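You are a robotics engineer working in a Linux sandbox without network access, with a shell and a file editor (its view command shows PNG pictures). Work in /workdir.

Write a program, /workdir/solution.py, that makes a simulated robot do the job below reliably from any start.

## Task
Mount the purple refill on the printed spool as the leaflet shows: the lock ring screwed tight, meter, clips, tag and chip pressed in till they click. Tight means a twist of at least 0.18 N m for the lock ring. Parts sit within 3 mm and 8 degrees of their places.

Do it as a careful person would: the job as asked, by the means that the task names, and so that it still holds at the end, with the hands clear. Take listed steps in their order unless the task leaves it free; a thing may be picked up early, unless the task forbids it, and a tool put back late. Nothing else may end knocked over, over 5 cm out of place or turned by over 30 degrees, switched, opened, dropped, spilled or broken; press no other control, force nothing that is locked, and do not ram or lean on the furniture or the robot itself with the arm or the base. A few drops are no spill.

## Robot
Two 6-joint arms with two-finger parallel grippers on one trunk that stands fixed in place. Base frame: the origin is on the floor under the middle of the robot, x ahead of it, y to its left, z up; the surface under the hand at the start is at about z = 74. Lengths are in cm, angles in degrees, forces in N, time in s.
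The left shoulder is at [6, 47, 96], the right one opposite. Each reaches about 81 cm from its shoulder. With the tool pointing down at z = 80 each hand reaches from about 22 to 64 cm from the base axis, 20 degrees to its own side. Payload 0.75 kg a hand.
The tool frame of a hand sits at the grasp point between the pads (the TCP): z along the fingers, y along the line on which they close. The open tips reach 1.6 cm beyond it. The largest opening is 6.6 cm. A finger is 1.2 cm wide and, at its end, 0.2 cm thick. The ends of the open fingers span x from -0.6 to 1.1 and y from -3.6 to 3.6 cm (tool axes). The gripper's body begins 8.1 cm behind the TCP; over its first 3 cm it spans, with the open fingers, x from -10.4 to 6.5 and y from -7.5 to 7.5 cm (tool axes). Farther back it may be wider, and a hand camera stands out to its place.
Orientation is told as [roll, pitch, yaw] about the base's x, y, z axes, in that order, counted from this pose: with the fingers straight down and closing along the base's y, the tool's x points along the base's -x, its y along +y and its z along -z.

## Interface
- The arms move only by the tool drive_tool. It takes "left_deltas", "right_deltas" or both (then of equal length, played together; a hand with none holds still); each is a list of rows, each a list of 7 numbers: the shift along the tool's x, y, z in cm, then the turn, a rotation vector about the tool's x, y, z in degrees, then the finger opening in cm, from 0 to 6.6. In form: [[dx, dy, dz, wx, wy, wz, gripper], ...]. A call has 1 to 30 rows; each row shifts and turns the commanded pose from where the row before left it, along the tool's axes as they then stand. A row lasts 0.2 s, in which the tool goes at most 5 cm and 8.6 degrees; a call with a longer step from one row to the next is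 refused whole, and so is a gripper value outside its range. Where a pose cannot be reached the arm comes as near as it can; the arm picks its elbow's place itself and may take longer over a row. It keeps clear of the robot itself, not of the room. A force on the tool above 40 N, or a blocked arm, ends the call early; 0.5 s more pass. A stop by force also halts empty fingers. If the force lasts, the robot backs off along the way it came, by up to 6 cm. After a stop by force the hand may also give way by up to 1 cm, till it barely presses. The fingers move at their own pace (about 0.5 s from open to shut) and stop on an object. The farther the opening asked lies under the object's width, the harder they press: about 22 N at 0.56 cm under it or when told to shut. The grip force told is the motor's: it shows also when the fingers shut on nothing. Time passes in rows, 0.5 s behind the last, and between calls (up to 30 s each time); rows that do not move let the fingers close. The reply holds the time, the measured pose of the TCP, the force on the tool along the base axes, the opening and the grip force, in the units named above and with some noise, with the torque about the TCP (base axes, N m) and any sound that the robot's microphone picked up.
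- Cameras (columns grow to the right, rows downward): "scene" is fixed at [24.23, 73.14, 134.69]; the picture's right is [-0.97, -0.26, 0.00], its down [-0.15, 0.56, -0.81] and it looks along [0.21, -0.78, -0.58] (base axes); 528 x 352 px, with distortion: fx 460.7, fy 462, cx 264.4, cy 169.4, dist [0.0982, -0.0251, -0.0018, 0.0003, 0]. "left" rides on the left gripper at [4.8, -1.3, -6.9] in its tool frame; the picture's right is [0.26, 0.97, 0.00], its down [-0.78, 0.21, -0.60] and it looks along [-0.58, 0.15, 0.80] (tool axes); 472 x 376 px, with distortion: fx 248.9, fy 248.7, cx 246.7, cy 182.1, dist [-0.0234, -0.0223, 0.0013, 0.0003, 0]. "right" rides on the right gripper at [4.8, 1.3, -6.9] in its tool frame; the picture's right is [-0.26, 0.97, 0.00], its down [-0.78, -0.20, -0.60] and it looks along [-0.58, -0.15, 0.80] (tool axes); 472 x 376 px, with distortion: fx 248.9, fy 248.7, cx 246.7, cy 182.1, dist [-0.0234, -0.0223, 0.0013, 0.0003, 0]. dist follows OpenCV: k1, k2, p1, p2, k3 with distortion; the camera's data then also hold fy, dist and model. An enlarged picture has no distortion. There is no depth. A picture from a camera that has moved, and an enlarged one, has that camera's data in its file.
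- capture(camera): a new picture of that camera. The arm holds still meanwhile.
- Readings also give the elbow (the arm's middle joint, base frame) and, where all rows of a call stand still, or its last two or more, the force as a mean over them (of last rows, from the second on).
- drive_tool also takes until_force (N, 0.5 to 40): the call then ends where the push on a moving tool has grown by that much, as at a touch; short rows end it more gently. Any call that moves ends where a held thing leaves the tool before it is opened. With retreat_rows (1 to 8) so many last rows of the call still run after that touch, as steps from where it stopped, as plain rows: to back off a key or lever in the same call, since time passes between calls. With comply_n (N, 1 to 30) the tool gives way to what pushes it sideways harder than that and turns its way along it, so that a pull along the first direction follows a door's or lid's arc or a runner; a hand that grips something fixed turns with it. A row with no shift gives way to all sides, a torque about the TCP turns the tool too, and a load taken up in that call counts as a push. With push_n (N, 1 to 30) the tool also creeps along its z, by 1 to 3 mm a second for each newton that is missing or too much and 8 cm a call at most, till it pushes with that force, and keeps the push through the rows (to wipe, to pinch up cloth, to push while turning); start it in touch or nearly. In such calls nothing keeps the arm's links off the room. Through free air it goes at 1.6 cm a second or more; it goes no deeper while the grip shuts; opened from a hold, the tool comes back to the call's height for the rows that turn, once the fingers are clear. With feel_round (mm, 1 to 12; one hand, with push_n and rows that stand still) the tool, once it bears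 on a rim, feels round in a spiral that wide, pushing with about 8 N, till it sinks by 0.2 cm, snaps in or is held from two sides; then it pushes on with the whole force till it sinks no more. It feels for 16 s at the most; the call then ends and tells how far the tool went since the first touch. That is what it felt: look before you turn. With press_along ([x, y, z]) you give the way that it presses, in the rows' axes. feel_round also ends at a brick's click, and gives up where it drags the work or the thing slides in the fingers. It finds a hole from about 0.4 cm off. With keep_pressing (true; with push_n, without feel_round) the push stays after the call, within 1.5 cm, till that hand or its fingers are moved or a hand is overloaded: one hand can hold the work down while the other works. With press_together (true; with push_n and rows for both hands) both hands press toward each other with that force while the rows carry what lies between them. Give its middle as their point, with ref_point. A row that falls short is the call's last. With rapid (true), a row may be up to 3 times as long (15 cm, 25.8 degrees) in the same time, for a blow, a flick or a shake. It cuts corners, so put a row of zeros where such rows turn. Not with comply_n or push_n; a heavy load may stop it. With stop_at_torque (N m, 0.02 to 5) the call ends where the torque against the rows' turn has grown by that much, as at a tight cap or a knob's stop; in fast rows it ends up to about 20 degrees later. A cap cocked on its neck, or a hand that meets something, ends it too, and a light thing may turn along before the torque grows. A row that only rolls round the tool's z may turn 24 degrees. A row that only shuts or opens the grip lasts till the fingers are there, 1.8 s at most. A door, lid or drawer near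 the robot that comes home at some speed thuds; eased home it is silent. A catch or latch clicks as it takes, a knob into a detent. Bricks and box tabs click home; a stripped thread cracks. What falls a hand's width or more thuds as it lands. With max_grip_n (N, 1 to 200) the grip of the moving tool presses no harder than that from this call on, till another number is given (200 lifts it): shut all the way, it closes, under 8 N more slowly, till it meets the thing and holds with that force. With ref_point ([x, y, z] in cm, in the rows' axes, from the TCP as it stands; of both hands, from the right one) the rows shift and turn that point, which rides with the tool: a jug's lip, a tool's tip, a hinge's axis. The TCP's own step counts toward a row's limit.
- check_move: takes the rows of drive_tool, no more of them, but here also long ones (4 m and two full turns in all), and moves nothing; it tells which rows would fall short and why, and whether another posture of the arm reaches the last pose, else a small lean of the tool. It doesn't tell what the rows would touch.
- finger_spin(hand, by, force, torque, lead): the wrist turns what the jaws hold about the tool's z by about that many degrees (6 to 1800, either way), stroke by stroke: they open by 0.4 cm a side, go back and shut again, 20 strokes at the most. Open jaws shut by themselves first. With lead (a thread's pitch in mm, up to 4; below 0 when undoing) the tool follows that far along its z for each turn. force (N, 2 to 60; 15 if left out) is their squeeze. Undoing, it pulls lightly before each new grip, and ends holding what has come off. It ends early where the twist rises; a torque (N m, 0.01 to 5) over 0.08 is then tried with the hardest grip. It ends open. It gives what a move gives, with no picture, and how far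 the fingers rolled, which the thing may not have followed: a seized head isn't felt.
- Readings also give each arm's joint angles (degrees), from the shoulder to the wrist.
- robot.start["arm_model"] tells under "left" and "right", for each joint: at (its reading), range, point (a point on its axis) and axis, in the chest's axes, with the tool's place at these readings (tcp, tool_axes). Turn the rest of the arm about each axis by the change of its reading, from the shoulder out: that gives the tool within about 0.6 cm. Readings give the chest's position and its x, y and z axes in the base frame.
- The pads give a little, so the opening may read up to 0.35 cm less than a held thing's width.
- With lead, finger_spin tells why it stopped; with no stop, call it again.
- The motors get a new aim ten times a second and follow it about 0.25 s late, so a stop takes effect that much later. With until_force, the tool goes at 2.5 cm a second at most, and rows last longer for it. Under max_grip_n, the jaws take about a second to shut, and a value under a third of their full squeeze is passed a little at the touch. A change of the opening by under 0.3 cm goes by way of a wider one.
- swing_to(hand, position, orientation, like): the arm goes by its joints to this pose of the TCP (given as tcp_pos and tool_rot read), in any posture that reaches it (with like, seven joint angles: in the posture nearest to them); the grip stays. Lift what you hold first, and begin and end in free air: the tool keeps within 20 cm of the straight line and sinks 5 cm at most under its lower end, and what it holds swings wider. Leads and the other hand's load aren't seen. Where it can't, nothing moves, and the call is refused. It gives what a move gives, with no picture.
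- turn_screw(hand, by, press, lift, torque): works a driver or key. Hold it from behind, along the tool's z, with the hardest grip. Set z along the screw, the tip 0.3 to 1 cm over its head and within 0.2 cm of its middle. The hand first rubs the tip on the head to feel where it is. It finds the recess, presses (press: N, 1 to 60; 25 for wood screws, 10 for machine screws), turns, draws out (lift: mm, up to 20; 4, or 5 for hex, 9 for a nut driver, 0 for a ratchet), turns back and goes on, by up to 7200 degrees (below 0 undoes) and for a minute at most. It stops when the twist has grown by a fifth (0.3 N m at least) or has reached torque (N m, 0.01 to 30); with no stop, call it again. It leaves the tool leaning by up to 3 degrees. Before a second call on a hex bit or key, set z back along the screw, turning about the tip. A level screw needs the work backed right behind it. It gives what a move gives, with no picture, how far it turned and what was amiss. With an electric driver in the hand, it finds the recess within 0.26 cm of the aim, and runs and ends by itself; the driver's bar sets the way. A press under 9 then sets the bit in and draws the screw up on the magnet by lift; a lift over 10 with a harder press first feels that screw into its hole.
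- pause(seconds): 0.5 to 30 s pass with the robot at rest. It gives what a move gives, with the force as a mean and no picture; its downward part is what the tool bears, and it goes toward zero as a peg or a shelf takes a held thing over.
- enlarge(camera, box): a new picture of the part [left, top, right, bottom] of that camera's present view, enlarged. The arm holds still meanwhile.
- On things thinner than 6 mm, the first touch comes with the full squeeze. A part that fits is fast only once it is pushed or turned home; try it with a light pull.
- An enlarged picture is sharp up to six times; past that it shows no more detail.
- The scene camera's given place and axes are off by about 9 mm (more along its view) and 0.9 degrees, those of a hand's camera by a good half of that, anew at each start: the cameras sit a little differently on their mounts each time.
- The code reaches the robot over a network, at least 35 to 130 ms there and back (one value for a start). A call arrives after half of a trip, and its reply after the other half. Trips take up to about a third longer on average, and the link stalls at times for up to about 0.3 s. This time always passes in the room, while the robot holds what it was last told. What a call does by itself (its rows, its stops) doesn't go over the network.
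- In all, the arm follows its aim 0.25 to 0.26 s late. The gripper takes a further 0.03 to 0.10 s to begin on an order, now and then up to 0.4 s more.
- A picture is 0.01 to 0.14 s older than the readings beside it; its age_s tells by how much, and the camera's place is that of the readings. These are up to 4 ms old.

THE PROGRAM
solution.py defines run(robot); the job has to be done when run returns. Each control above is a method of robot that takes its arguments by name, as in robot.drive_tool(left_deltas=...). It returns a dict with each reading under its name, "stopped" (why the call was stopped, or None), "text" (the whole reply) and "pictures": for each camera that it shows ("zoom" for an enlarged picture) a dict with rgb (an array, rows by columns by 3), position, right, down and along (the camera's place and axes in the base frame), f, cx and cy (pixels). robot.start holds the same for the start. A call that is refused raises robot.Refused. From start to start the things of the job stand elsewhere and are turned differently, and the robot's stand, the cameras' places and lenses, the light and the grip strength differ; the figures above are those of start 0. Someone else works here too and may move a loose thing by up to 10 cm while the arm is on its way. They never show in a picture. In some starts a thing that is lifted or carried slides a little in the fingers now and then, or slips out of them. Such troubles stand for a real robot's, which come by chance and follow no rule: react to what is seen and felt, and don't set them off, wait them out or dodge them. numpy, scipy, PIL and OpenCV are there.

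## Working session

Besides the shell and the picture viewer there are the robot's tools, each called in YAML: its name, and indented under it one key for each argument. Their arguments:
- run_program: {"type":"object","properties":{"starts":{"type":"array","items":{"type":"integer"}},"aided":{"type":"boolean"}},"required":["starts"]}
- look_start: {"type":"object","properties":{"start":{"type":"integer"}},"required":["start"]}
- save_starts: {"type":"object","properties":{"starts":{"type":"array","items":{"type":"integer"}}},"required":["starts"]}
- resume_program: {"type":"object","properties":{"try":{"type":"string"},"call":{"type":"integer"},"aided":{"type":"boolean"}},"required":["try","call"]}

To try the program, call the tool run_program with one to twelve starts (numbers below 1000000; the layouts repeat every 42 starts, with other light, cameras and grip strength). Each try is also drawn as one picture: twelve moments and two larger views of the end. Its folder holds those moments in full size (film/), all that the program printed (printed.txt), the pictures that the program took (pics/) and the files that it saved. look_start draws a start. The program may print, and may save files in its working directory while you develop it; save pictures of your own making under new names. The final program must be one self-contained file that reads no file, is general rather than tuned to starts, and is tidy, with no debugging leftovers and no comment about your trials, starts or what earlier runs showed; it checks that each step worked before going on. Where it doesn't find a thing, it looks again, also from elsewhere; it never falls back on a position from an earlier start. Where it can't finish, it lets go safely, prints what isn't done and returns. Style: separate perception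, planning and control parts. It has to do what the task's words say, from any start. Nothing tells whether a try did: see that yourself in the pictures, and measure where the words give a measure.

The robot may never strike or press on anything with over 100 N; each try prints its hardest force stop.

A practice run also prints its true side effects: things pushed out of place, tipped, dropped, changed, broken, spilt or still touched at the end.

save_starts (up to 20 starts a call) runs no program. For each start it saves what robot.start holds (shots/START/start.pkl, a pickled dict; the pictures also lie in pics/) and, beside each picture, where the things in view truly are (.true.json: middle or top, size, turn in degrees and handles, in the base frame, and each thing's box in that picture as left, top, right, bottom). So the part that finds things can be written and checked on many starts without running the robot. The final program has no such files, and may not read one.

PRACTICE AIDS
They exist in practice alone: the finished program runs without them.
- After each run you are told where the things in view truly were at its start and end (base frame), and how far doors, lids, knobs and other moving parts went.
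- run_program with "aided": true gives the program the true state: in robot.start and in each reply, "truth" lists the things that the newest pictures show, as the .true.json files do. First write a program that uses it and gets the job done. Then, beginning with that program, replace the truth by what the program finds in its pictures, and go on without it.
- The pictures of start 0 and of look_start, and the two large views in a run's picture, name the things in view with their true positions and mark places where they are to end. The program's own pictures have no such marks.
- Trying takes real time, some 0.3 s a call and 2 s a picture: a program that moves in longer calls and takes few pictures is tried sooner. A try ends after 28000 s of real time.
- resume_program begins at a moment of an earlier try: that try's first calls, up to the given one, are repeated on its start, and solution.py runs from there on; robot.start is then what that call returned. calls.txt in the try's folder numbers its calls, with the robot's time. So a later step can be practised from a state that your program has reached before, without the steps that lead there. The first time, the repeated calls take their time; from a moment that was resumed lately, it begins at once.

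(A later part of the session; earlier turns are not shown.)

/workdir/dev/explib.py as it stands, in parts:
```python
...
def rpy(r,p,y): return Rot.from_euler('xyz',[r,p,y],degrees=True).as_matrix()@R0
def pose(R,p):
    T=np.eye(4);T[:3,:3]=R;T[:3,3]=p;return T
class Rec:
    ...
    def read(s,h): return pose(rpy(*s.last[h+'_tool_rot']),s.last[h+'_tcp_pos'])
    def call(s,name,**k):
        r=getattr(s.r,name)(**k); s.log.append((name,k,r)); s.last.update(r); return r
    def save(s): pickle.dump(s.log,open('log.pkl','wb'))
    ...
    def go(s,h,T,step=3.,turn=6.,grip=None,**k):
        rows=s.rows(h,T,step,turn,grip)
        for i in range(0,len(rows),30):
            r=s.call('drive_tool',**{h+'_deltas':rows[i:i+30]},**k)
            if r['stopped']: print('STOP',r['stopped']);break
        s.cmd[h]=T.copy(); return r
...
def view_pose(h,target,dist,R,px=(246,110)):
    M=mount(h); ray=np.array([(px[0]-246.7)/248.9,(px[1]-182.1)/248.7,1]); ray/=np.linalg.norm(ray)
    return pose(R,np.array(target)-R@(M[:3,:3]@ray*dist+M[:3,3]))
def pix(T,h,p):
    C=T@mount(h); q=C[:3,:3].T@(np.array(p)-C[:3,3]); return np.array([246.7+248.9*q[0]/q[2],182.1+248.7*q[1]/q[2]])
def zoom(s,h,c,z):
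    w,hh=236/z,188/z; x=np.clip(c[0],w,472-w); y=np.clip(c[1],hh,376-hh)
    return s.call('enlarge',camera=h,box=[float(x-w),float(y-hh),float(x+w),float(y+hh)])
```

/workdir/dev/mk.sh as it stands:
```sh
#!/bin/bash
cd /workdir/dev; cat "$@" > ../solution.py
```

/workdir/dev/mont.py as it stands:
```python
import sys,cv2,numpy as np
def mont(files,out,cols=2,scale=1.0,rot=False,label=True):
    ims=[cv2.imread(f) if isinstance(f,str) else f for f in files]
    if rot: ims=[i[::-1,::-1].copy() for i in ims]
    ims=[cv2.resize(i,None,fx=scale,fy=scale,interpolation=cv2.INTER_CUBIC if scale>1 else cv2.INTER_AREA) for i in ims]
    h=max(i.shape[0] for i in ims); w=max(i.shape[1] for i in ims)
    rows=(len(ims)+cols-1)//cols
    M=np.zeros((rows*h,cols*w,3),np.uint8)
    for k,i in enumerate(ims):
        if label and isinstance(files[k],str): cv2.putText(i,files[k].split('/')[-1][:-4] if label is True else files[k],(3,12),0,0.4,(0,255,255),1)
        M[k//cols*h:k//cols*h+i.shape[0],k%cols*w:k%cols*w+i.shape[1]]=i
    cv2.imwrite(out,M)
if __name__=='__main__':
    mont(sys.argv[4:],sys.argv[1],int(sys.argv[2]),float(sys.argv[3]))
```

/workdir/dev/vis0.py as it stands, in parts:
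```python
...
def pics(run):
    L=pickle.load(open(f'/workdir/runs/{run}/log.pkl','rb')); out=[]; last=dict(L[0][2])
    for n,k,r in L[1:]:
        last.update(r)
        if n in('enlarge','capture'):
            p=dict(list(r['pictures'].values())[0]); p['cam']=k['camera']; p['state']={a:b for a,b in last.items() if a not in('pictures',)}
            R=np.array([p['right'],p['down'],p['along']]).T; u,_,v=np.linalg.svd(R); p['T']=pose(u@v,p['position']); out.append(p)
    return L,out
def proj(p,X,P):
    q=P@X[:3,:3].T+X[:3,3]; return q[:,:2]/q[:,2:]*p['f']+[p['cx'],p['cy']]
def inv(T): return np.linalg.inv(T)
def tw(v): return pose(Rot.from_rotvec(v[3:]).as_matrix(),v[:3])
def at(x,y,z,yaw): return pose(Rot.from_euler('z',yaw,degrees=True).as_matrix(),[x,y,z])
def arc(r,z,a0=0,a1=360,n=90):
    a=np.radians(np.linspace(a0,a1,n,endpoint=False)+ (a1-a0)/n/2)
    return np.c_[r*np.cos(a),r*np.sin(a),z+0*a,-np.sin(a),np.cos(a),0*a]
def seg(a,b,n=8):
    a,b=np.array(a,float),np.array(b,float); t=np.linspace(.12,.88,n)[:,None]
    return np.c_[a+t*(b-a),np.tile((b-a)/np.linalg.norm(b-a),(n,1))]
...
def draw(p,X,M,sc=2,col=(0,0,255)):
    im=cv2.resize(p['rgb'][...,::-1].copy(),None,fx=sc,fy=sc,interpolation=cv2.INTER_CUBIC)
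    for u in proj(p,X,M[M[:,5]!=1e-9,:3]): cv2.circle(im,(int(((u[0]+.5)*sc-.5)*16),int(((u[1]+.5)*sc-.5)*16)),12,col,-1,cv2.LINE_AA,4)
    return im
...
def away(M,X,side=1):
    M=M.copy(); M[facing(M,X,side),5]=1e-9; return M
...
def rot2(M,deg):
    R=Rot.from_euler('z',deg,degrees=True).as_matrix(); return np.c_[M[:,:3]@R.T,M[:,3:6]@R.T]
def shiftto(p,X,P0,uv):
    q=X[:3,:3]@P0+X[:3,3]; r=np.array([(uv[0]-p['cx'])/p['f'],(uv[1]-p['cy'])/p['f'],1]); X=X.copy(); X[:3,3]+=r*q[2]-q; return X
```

View /tmp/a.png

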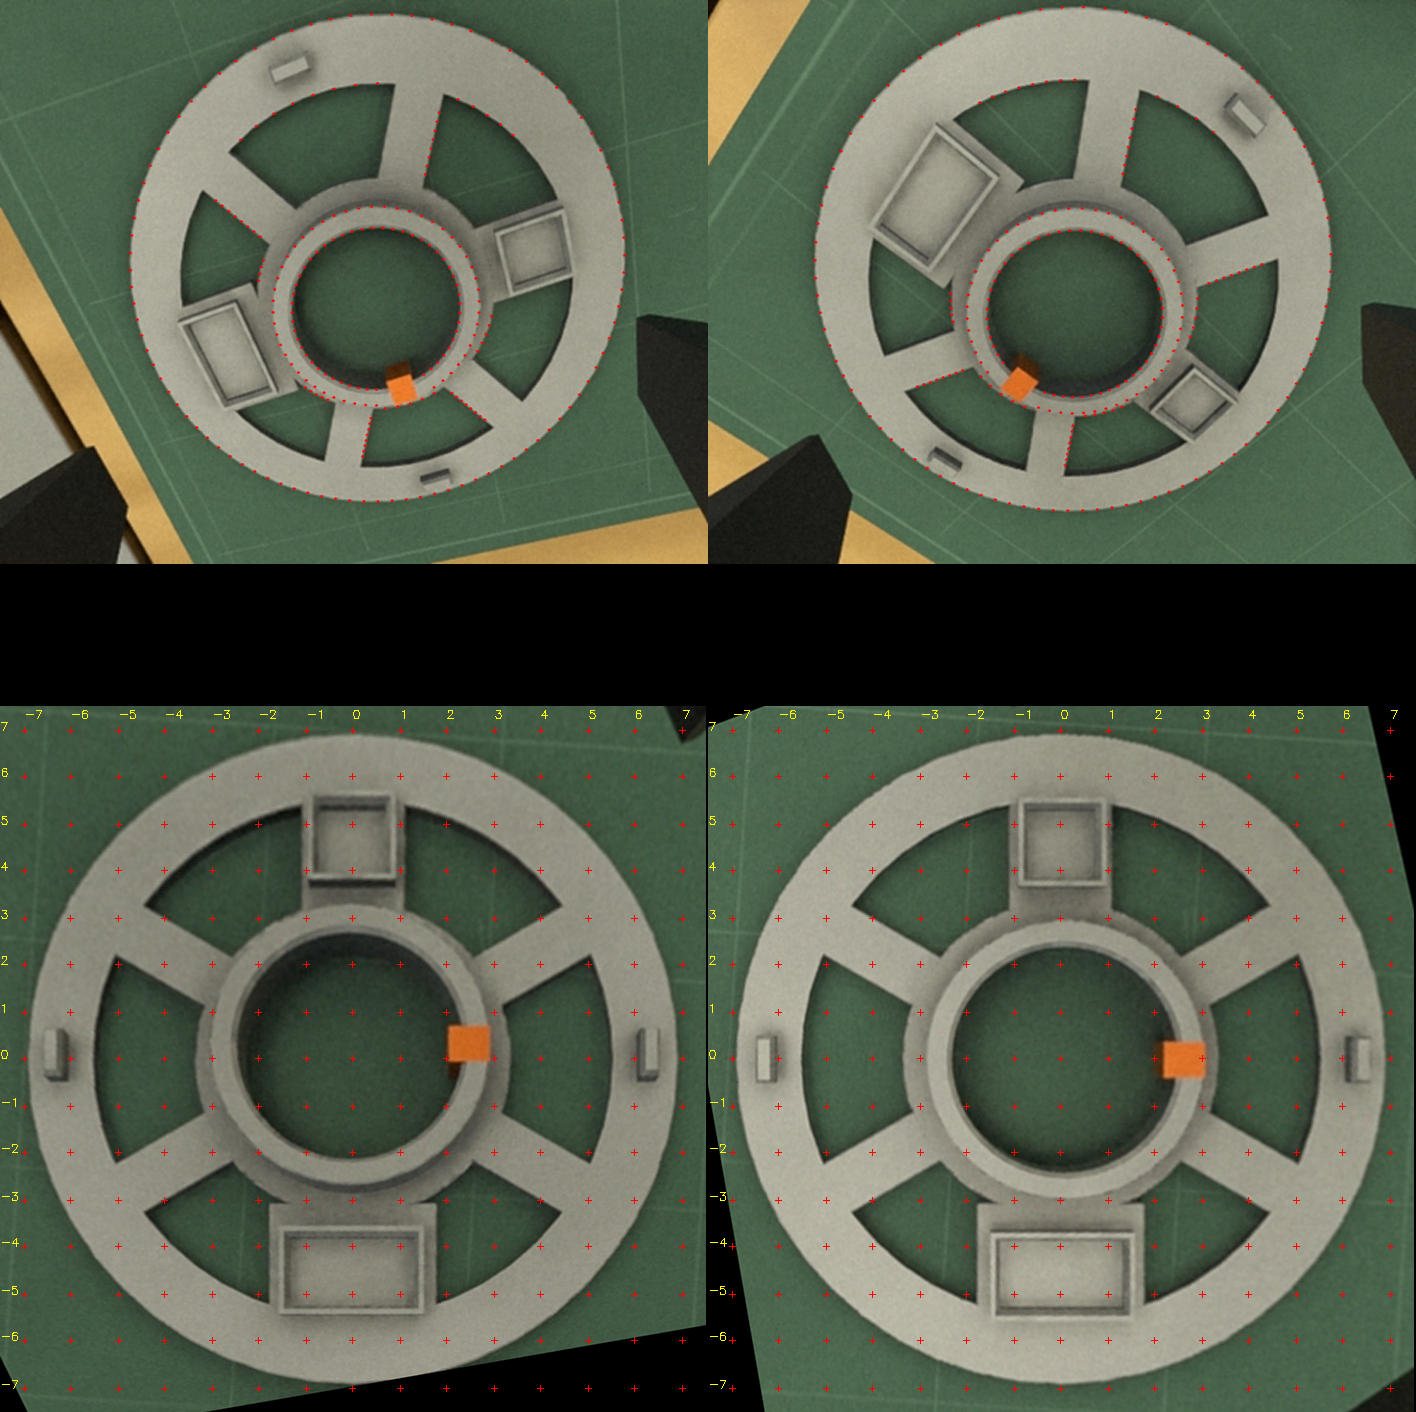

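```bash
cd /workdir/dev && cat >> explib.py <<'E'
class Kin:
    def __init__(s,start,h):
        m=start['arm_model'][h]; k=[0,1,3,4,5,6]
        C=np.array(start['chest axes']).T; o=np.array(start['chest position'])
        s.q0=np.radians(m['at'])[k]; s.lim=np.radians(m['range'])[k]
        s.pt=np.array(m['point'])[k]@C.T+o; s.ax=np.array(m['axis'])[k]@C.T; s.ax/=np.linalg.norm(s.ax,axis=1)[:,None]
        u,_,v=np.linalg.svd(C@np.array(m['tool_axes']).T); s.T0=pose(u@v,C@m['tcp']+o)
    def fk(s,q,full=False):
        T=np.eye(4); P=[];A=[]
        for a,p,d in zip(s.ax,s.pt,q-s.q0):
            P.append(T[:3,:3]@p+T[:3,3]);A.append(T[:3,:3]@a)
            R=cv2.Rodrigues(a*d)[0]; T=T@pose(R,p-R@p)
        T=T@s.T0
        if not full: return T
        P=np.array(P);A=np.array(A)
        return T,np.r_[np.cross(A,T[:3,3]-P).T,A.T],P,A
    def ik(s,T,q):
        q=np.array(q,float)
        for i in range(40):
            F,J,_,_=s.fk(q,True); e=np.r_[T[:3,3]-F[:3,3],20*cv2.Rodrigues(T[:3,:3]@F[:3,:3].T)[0].ravel()]; J[3:]*=20
            if np.abs(e).max()<1e-4: break
            d=np.linalg.solve(J.T@J+.05*np.eye(6),J.T@e); q=np.clip(q+d*min(1,.4/np.abs(d).max()),*s.lim.T)
        return q,np.abs(e).max()
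def qs(st,h): return np.radians(st[h+'_joint angles'])[[0,1,3,4,5,6]]
E
cat > e3.py <<'E'
def run(robot):
    s=Rec(robot); rng=np.random.default_rng(0)
    K={h:Kin(robot.start,h) for h in('left','right')}
    def ok(h,T):
        q,e=K[h].ik(T,qs(s.last,h)); return e<.01 and q[2]>np.radians(20) and q[4]>np.radians(20)
    def look(h,p,dist,R,zs,px=(246,110),safe=86):
        T=view_pose(h,p,dist,R,px)
        if not ok(h,T): print('skip',p); return False
        if np.linalg.norm(T[:2,3]-s.cmd[h][:2,3])>3 and min(T[2,3],s.cmd[h][2,3])<safe:
            U=s.cmd[h].copy();U[2,3]=max(U[2,3],safe);s.go(h,U); U=T.copy();U[2,3]=max(U[2,3],safe);s.go(h,U,4.5,8.4)
        s.go(h,T,4.5,8.4); s.call('pause',seconds=.5)
        for z in zs:
            if isinstance(z,tuple): zoom(s,h,pix(s.read(h),h,z[0])+[5,12],z[1])
            else: zoom(s,h,pix(s.read(h),h,p)+[5,12],z)
        return True
    try:
        h='right'
        F=np.array([47.2,-16.8,74.5]); H=np.array([39,1.2,76.5])
        look(h,F,19,rpy(0,-30,10),[1.7,(F+[0,-4,0],4),(F+[0,4,0],4),(F+[-4,0,0],4)])
        look(h,F,19,rpy(0,-30,90),[1.7,(F+[0,-4,0],4),(F+[4,0,0],4),(F+[-4,0,0],4)])
        look(h,H,21,rpy(0,-30,90),[1.6,(H+[0,0,3],4)])
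        look(h,H,21,rpy(0,-30,30),[1.6,(H+[0,0,3],4)])
        look(h,H,21,rpy(0,20,60),[1.5,(H+[0,0,4.5],3)])
        n=0
        while n<30:
            p=F if n<18 else H; d=rng.uniform(18,30)
            R=Rot.from_rotvec(np.r_[rng.normal(0,.2,2),0]).as_matrix()@rpy(0,0,-50+200*((n%9)/8 if n//9%2 else 1-(n%9)/8))
            T=view_pose(h,p,d,R,(246,100))
            if T[2,3]>84 and T[0,3]<53 and ok(h,T): look(h,p,d,R,[d/14.5],(246,100),84); n+=1
        s.go(h,pose(rpy(0,0,0),[33,-30,95]))
        h='left'
        look(h,[47.7,21,77],22,rpy(0,-25,-30),[1.7])
        look(h,[47.7,21,77],22,rpy(0,15,-30),[1.7])
        look(h,[27.1,12.8,75],15,rpy(0,-45,-50),[3.5])
        look(h,[32.5,21.8,75],14,rpy(0,-45,-50),[6])
        look(h,H,21,rpy(0,-30,-60),[1.6,(H+[0,0,3],4)])
    finally: s.save()
E
./mk.sh explib.py e3.py
```

```text
(no output)
```

run_program:
  starts: [2]
  aided: true

```text
start 2: the program ran to its end; ended at 117 s after 127 calls; force stops 0; side effects: none; picture: runs/006_start2/film.png
truly, at the start (base frame, cm): spool hub middle [39.0, 1.2, 77.5], turned -90.0 degrees; refill coil middle [47.7, 21.0, 76.1], turned 34.0 degrees; spool flange middle [47.2, -16.8, 74.6], turned 4.0 degrees; desiccant pod middle [32.9, -17.7, 76.8], turned -81.0 degrees; lock ring middle [24.0, -6.0, 74.6], turned -111.0 degrees; humidity meter middle [27.1, 12.8, 74.8], turned 82.0 degrees; filament clip middle [27.3, 19.8, 74.6], turned 164.0 degrees; filament clip middle [32.5, 21.8, 74.6], turned 42.0 degrees; material tag middle [24.5, -20.2, 74.6], turned -111.0 degrees; colour chip middle [55.1, -4.9, 74.6], turned 128.0 degrees; blue pulley middle [37.0, 33.0, 74.8], turned 90.0 degrees; folded blue t-shirt middle [55.0,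 -44.8, 77.1], turned -89.0 degrees; leaflet middle [71.5, 0.4, 87.3], turned -78.0 degrees; folded blue t-shirt middle [55.8, -44.3, 75.0], turned -91.0 degrees; brown mailer right inner wall middle [32.3, 42.9, 74.1], turned to -0.0 degrees (shut 90.0, open 0.0)
truly, at the end (base frame, cm): spool hub middle [39.0, 1.2, 77.5], turned -90.0 degrees; refill coil middle [47.7, 21.0, 76.1], turned 34.0 degrees; spool flange middle [47.2, -16.8, 74.6], turned 4.0 degrees; desiccant pod middle [32.9, -17.7, 76.8], turned -81.0 degrees; lock ring middle [24.0, -6.0, 74.6], turned -111.0 degrees; humidity meter middle [27.1, 12.8, 74.8], turned 82.0 degrees; filament clip middle [27.3, 19.8, 74.6], turned 164.0 degrees; filament clip middle [32.5, 21.8, 74.6], turned 42.0 degrees; material tag middle [24.5, -20.2, 74.6], turned -111.0 degrees; colour chip middle [55.1, -4.9, 74.6], turned 128.0 degrees; blue pulley middle [37.0, 33.0, 74.8], turned 90.0 degrees; folded blue t-shirt middle [55.0, -44.8, 77.1], turned -89.0 degrees; folded blue t-shirt middle [55.8, -44.3, 75.0], turned -91.0 degrees; brown mailer right inner wall middle [32.3, 42.9, 74.1], turned to -0.0 degrees (shut 90.0, open 0.0); leaflet middle [71.5, 0.4, 87.3], turned -78.0 degrees; brown mailer right wall top middle [32.3, 46.2, 74.1], turned to -0.0 degrees (shut 90.0, open 0.0)
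truly, parts that move: brown mailer right inner wall turns from 90 (shut) to 0 (open) degrees: -0 at the start, -0 to -0 on the way, -0 at the end; brown mailer right wall top turns from 90 (shut) to 0 (open) degrees: -0 at the start, -0 to -0 on the way, -0 at the end; brown mailer right back ear turns from 90 (shut) to 0 (open) degrees: 0 at the start, 0 to 0 on the way, 0 at the end; brown mailer right outer wall turns from 90 (shut) to 0 (open) degrees: -0 at the start, -0 to -0 on the way, -0 at the end; brown mailer right lid wing turns from 90 (shut) to 0 (open) degrees: 0 at the start, 0 to 0 on the way, 0 at the end
skip [39.   1.2 76.5]
skip [27.1, 12.8, 75]
skip [32.5, 21.8, 75]
```

```bash
cd /workdir; d=$(ls -d runs/* | tail -1); ls $d/pics/*png | wc -l; python3 dev/mont.py /tmp/a.png 4 1 $(ls $d/pics/*.png | tail -n +4 | head -14) $(ls $d/pics/*.png | tail -6)
```

```text
49
```

View /tmp/a.png

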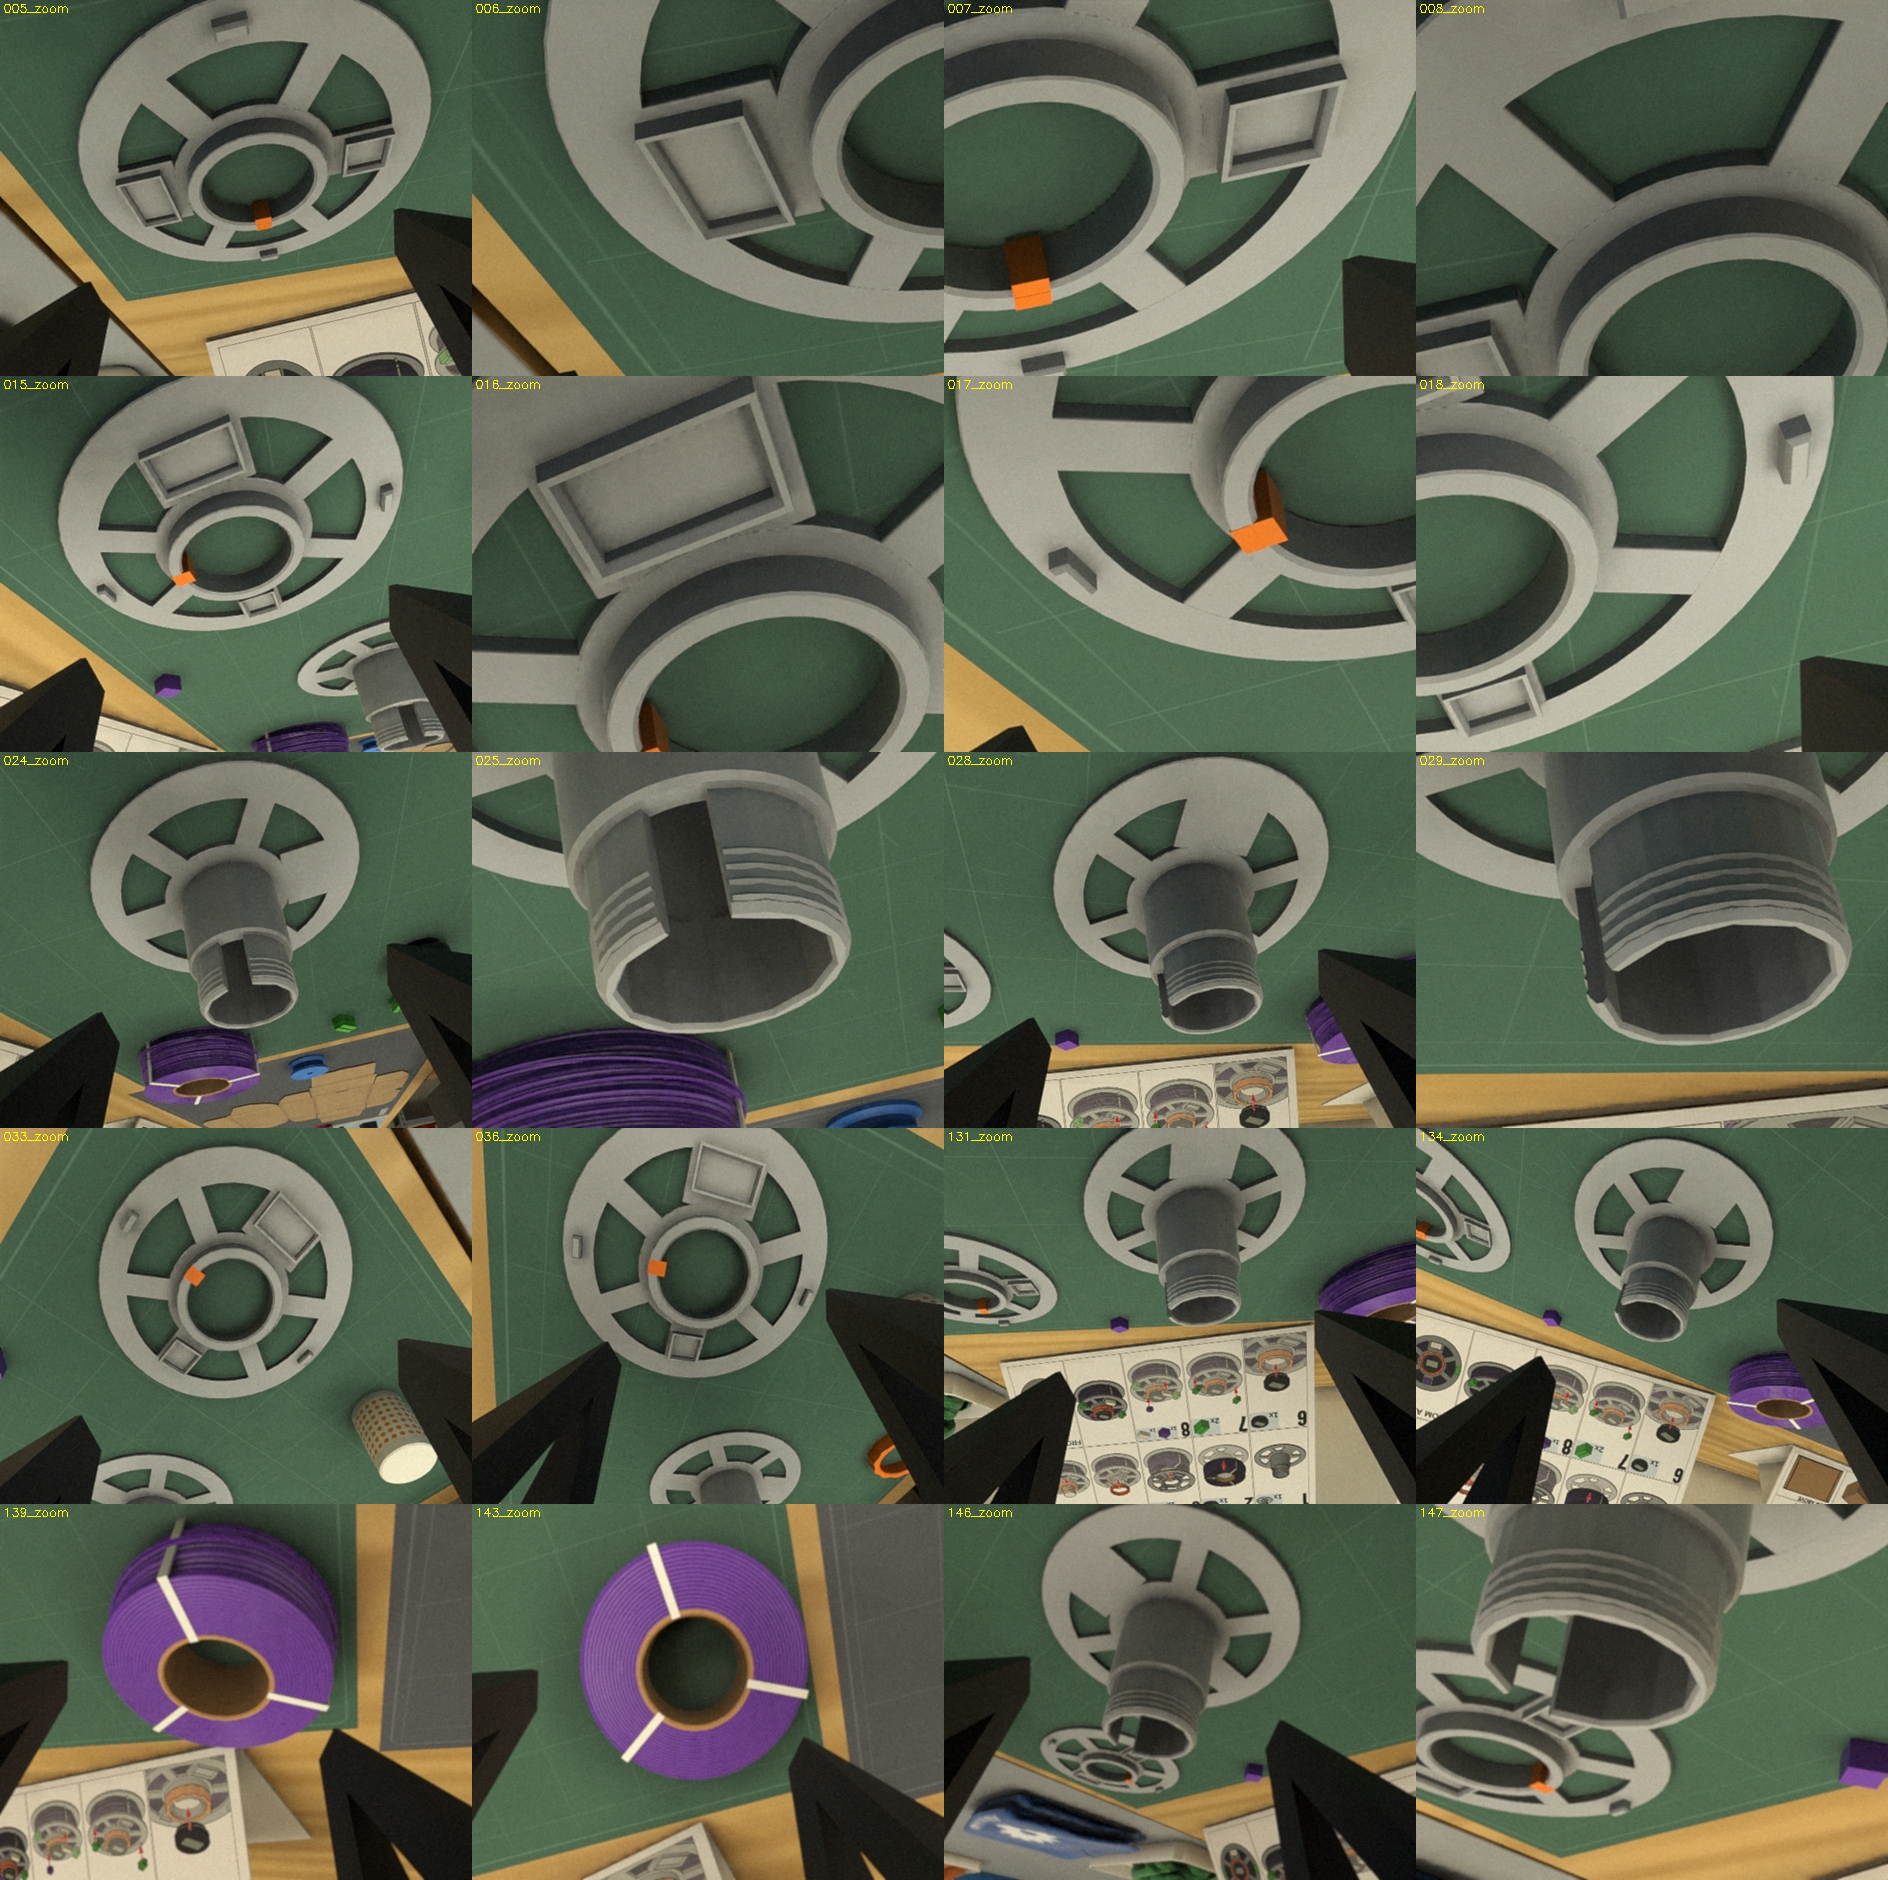

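```bash
cd /workdir/dev && cat >> vis0.py <<'E'
def search2(p,X,M,rng,chan):
    key='_'+chan.__name__
    if key not in p: p[key]=cv2.GaussianBlur(chan(p['rgb'].astype(np.float32)),(0,0),0.7)
    img=p[key]
    u=proj(p,X,M[:,:3]); t=proj(p,X,M[:,:3]+.01*M[:,3:6])-u; t/=np.linalg.norm(t,axis=1)[:,None]; n=np.c_[-t[:,1],t[:,0]]
    s=np.arange(-rng-1,rng+1.01,.5); pr=0
    for o in(-1.5,0,1.5):
        g=(u[:,None]+s[None,:,None]*n[:,None]+o*t[:,None]).astype(np.float32)
        pr=pr+cv2.remap(img,g[...,0],g[...,1],cv2.INTER_LINEAR,borderMode=cv2.BORDER_REPLICATE)/3
    G=(pr[:,:-2]-pr[:,2:]); s=s[1:-1]
    k=np.argmax((G*np.exp(-.5*(s/rng/1.0)**2))[:,1:-1],1)+1; i=np.arange(len(k))
    a,b,c=G[i,k-1],G[i,k],G[i,k+1]; d=s[k]+.25*np.clip((a-c)/(a-2*b+c-1e-9),-1,1)
    ok=(M[:,5]!=1e-9)&(b>=a)&(b>=c)&(b>4)&(u[:,0]>2)&(u[:,1]>2)&(u[:,0]<img.shape[1]-3)&(u[:,1]<img.shape[0]-3)
    return u+d[:,None]*n,n,ok
def grey(a): return a.min(2)
def rev(M): M=M.copy(); M[:,3:5]*=-1; return M
def rect(x0,x1,y0,y1,z,n=6):
    c=[(x0,y0,z),(x1,y0,z),(x1,y1,z),(x0,y1,z)]; return np.concatenate([seg(c[i],c[(i+1)%4],n) for i in range(4)])
def gfit(groups,Xs,model,th,chan,rngs=(8,5,3,2,2),show=True,rotw=1):
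    names=list(th)
    for rng in rngs:
        X0=[X.copy() for X in Xs]
        obs=[[search2(p,X,model(th,X),rng*max(1,p['f']/g[0]['f']*.7),chan) for p in g] for g,X in zip(groups,Xs)]
        def res(v):
            t=dict(zip(names,v[:len(names)])); out=[]
            for i,(g,X,ob) in enumerate(zip(groups,X0,obs)):
                w=v[len(names)+6*i:][:6]; M=model(t,X)[:,:3]
                for p,(u,n,ok) in zip(g,ob): out.append((((proj(p,X@tw(w),M)-u)*n).sum(1))[ok])
                out.append(w*[.01,.01,.01,rotw,rotw,rotw])
            out.append(.05*(v[:len(names)]-[th[k] for k in names]))
            return np.concatenate(out)
        s=least_squares(res,np.r_[[th[k] for k in names],np.zeros(6*len(groups))],loss='cauchy',f_scale=max(.3,rng/6),max_nfev=8)
        th=dict(zip(names,s.x)); Xs=[X@tw(s.x[len(names)+6*i:][:6]) for i,X in enumerate(X0)]
    if show: print('med',round(np.median(abs(s.fun)),3),{k:round(float(v),3) for k,v in th.items()})
    return Xs,th
def camerr(p,X,W):
    C=W@inv(X); return C[:3,3]-p['T'][:3,3],np.degrees(Rot.from_matrix(C[:3,:3]@p['T'][:3,:3].T).as_rotvec())
E
cat > m2.py <<'E'
from vis0 import *
from mont import mont
L,P=pics('005_start2'); L2,Q=pics('006_start2')
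W=at(47.2,-16.8,74,4)
Xs,_=pickle.load(open('/tmp/m1.pkl','rb'))
groups=[[p] for p in P[2:6]]+[Q[0:4],Q[4:8]]
def guess(p):
    C=p['T'].copy(); C[:3,3]+=[.15,-.3,-.9]; C[:3,:3]=Rot.from_rotvec(np.radians([.3,1.1,-1.3])).as_matrix()@C[:3,:3]; return inv(C)@W
Xs=Xs+[guess(Q[0]),guess(Q[4])]
def base(t,X):
    h=t['h']; M=[arc(6.9,h)]
    for a0,a1 in((-22,22),(38,72),(108,142),(158,202),(218,245),(295,322)):
        M+=[rev(arc(t['r1'],h,a0,a1,8)),arc(t['r2'],h,a0+5,a1-5,5)]
    for a in(30,150,210,330):
        M+=[rot2(seg([3.4,-t['w'],h],[5.3,-t['w'],h]),a),rot2(seg([5.3,t['w'],h],[3.4,t['w'],h]),a)]
    M+=[arc(t['rc'],t['hc'],15,345,50),rev(arc(t['ri'],t['hc'],15,345,50))]
    return np.concatenate(M)
th=dict(h=.4,r1=5.5,r2=3.3,w=.6,rc=2.85,ri=2.4,hc=1.2)
Xs[4:],_=gfit(groups[4:],Xs[4:],lambda t,X:base(th,X),{},grey,rngs=(12,8,4))
def model(t,X):
    return np.concatenate([base(t,X),rev(away(arc(t['rh'],0,25,335,40),X,1)) ,
      rect(-t['ta'],t['ta'],-t['ty']-t['tb'],-t['ty']+t['tb'],t['hp']), rev(rect(-t['ta']+t['tw'],t['ta']-t['tw'],-t['ty']-t['tb']+t['tw'],-t['ty']+t['tb']-t['tw'],t['hp'])),
      rect(-t['ca'],t['ca'],t['cy']-t['ca'],t['cy']+t['ca'],t['hp']), rev(rect(-t['ca']+t['tw'],t['ca']-t['tw'],t['cy']-t['ca']+t['tw'],t['cy']+t['ca']-t['tw'],t['hp'])),
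      rect(t['bx']-t['ba'],t['bx']+t['ba'],-t['bb'],t['bb'],t['bh'],4),rect(-t['bx']-t['ba'],-t['bx']+t['ba'],-t['bb'],t['bb'],t['bh'],4)])
th.update(rh=2.25,ta=1.5,tb=.9,ty=4.55,tw=.15,hp=.8,ca=.9,cy=4.55,bx=6.2,ba=.16,bb=.46,bh=.9)
Xs,th=gfit(groups,Xs,model,th,grey,rngs=(3,2,2,1.5))
for g,X in zip(groups,Xs): print(*camerr(g[0],X,W))
mont([draw(p,X,model(th,X),1.3) for g,X in zip(groups[4:],Xs[4:]) for p in g[1:]],'/tmp/a.png',3)
E
python3 m2.py
```

```text
med 0.842 {}
med 0.094 {'h': 0.452, 'r1': 5.516, 'r2': 3.355, 'w': 0.59, 'rc': 2.845, 'ri': 2.317, 'hc': 1.172, 'rh': 2.35, 'ta': 1.516, 'tb': 0.923, 'ty': 4.542, 'tw': 0.113, 'hp': 0.834, 'ca': 0.925, 'cy': 4.546, 'bx': 6.224, 'ba': 0.12, 'bb': 0.413, 'bh': 0.955}
[ 0.22 -0.32 -0.89] [-0.18  1.39 -1.3 ]
[ 0.21 -0.26 -0.94] [ 0.3   1.07 -1.38]
[ 0.16 -0.16 -1.11] [ 0.9   1.21 -1.3 ]
[ 0.   -0.49 -0.77] [-0.04  1.02 -0.8 ]
[-0.33  0.69 -1.19] [-2.02 -1.69 -4.27]
[ 0.68 -0.3   0.04] [-1.67  3.15 -0.73]
```

View /tmp/a.png

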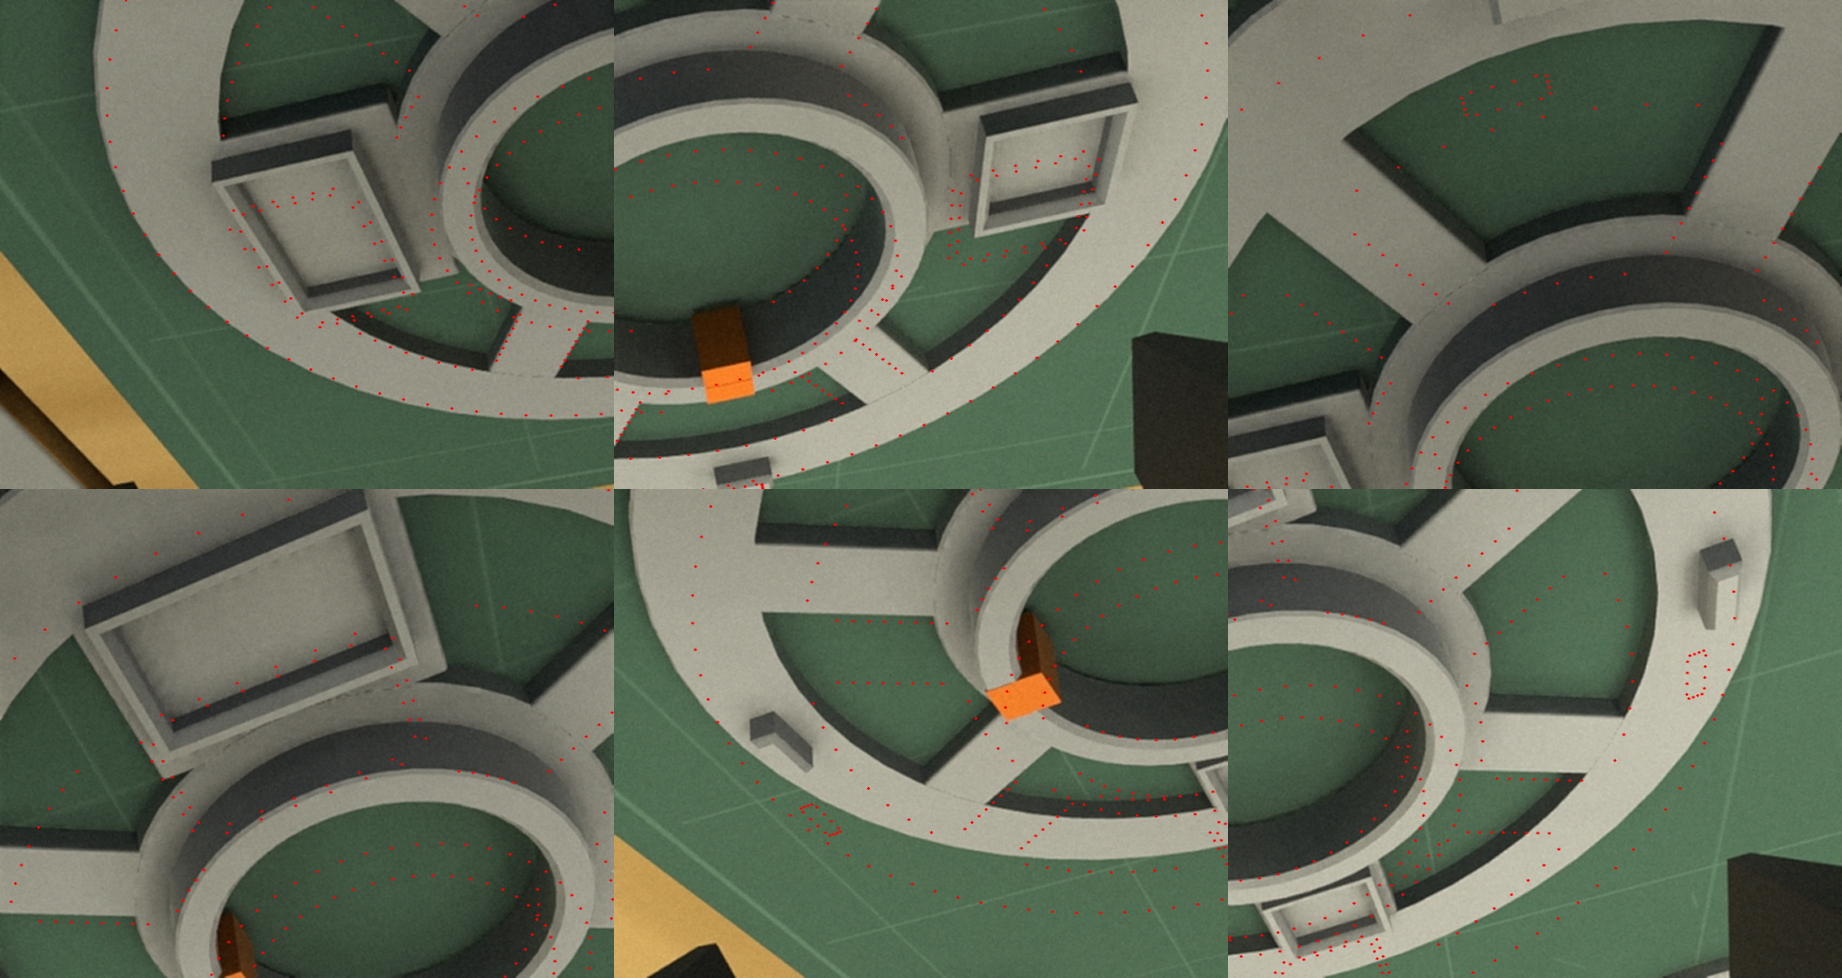

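```bash
cd /workdir/dev && cat >> vis0.py <<'E'
def coarse(p,X,model,chan,yaws=(0,),scales=(1,),reach=40,cell=3):
    img=cv2.GaussianBlur(chan(p['rgb'].astype(np.float32)),(0,0),cell*.8)
    img=cv2.resize(img,None,fx=1/cell,fy=1/cell,interpolation=cv2.INTER_AREA)
    g=np.dstack([cv2.Sobel(img,cv2.CV_32F,1,0,ksize=1),cv2.Sobel(img,cv2.CV_32F,0,1,ksize=1)])
    g/=np.sqrt((g**2).sum(2,keepdims=True)+15**2)
    r=int(reach/cell); pad=2*r+1; g=np.pad(g,((pad,pad),(pad,pad),(0,0)))
    win=np.lib.stride_tricks.sliding_window_view(g,(2*r+1,2*r+1),(0,1)); out=[]
    for y in yaws:
        for sc in scales:
            Y=X@at(0,0,0,y); Y[:3,3]*=sc; M=model(Y); M=M[M[:,5]!=1e-9]
            u=proj(p,Y,M[:,:3]); t=proj(p,Y,M[:,:3]+.01*M[:,3:6])-u; t/=np.linalg.norm(t,axis=1)[:,None]; n=np.c_[t[:,1],-t[:,0]].astype(np.float32)
            k=np.round((u+.5)/cell-.5).astype(int)+pad-r; ok=(k>=0).all(1)&(k[:,0]<win.shape[1])&(k[:,1]<win.shape[0])
            S=np.einsum('ncij,nc->ij',win[k[ok,1],k[ok,0]],n[ok])/len(n); i,j=np.unravel_index(S.argmax(),S.shape)
            out.append((S[i,j],shiftto(p,Y,np.zeros(3),proj(p,Y,np.zeros((1,3)))[0]+cell*np.array([j-r,i-r]))))
    out.sort(key=lambda o:-o[0]); return out
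E
python3 - <<'E'
s=open('m2.py').read()
s=s.replace("Xs[4:],_=gfit","Xs[4:]=[coarse(g[0],X,lambda X:base(th,X),grey,(-3,0,3),(.94,.97,1,1.03))[0][1] for g,X in zip(groups[4:],Xs[4:])]\nXs[4:],_=gfit([g[:1] for g in groups[4:]],Xs[4:],lambda t,X:base(th,X),{},grey,rngs=(8,4,3))\nXs[4:],_=gfit").replace("rngs=(12,8,4)","rngs=(4,3)")
open('m2.py','w').write(s)
E
python3 m2.py
```

```text
med 0.152 {}
med 0.38 {}
med 0.122 {'h': 4.312, 'r1': 5.515, 'r2': 3.36, 'w': 0.589, 'rc': 2.839, 'ri': 2.318, 'hc': 5.033, 'rh': 3.171, 'ta': 1.515, 'tb': 0.923, 'ty': 4.541, 'tw': 0.11, 'hp': 4.688, 'ca': 0.924, 'cy': 4.543, 'bx': 6.219, 'ba': 0.121, 'bb': 0.414, 'bh': 4.836}
[ 0.21 -0.33  2.96] [-0.16  1.37 -1.29]
[ 0.21 -0.25  2.92] [ 0.28  1.07 -1.39]
[ 0.16 -0.15  2.76] [ 0.85  1.21 -1.29]
[-0.01 -0.49  3.09] [-0.03  1.   -0.81]
[ 1.   -0.42  3.  ] [-0.12  0.74 -2.39]
[0.31 0.59 3.07] [ 1.24  1.4  -1.21]
```

```bash
cd /workdir/dev && sed -i "s/h=t\['h'\]; M=\[arc(6.9,h)\]/h=.45; M=[arc(6.9,h)]/; s/rev(away(arc(t\['rh'\],0,25,335,40),X,1)) ,//; s/hp=.8,/hp=.83,/; s/bh=.9/bh=.97/" m2.py && cat >> m2.py <<'E'
X=Xs[5]; p=groups[5][2]
Mb=np.r_[model(th,X),arc(5.5,0,-25,25,30),arc(2.25,0,n=120),arc(2.25,1.1,n=120),rect(1.95,2.85,-.375,.375,1.2),rect(6.1,6.35,-.42,.42,.45)]
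X2=Xs[4]
mont([draw(p,X,Mb,2),draw(groups[4][2],X2,Mb,2)],'/tmp/a.png',2)
E
python3 m2.py
```

```text
med 0.194 {}
med 0.486 {}
med 0.122 {'h': 0.4, 'r1': 5.514, 'r2': 3.359, 'w': 0.589, 'rc': 2.839, 'ri': 2.319, 'hc': 1.171, 'rh': 2.25, 'ta': 1.515, 'tb': 0.923, 'ty': 4.541, 'tw': 0.11, 'hp': 0.827, 'ca': 0.924, 'cy': 4.543, 'bx': 6.219, 'ba': 0.121, 'bb': 0.414, 'bh': 0.973}
[ 0.21 -0.33 -0.9 ] [-0.17  1.38 -1.3 ]
[ 0.21 -0.25 -0.94] [ 0.27  1.07 -1.39]
[ 0.15 -0.15 -1.1 ] [ 0.86  1.2  -1.29]
[-0.01 -0.49 -0.77] [-0.04  1.01 -0.81]
[ 1.   -0.42 -0.86] [-0.11  0.74 -2.39]
[ 0.31  0.59 -0.79] [ 1.25  1.4  -1.21]
```

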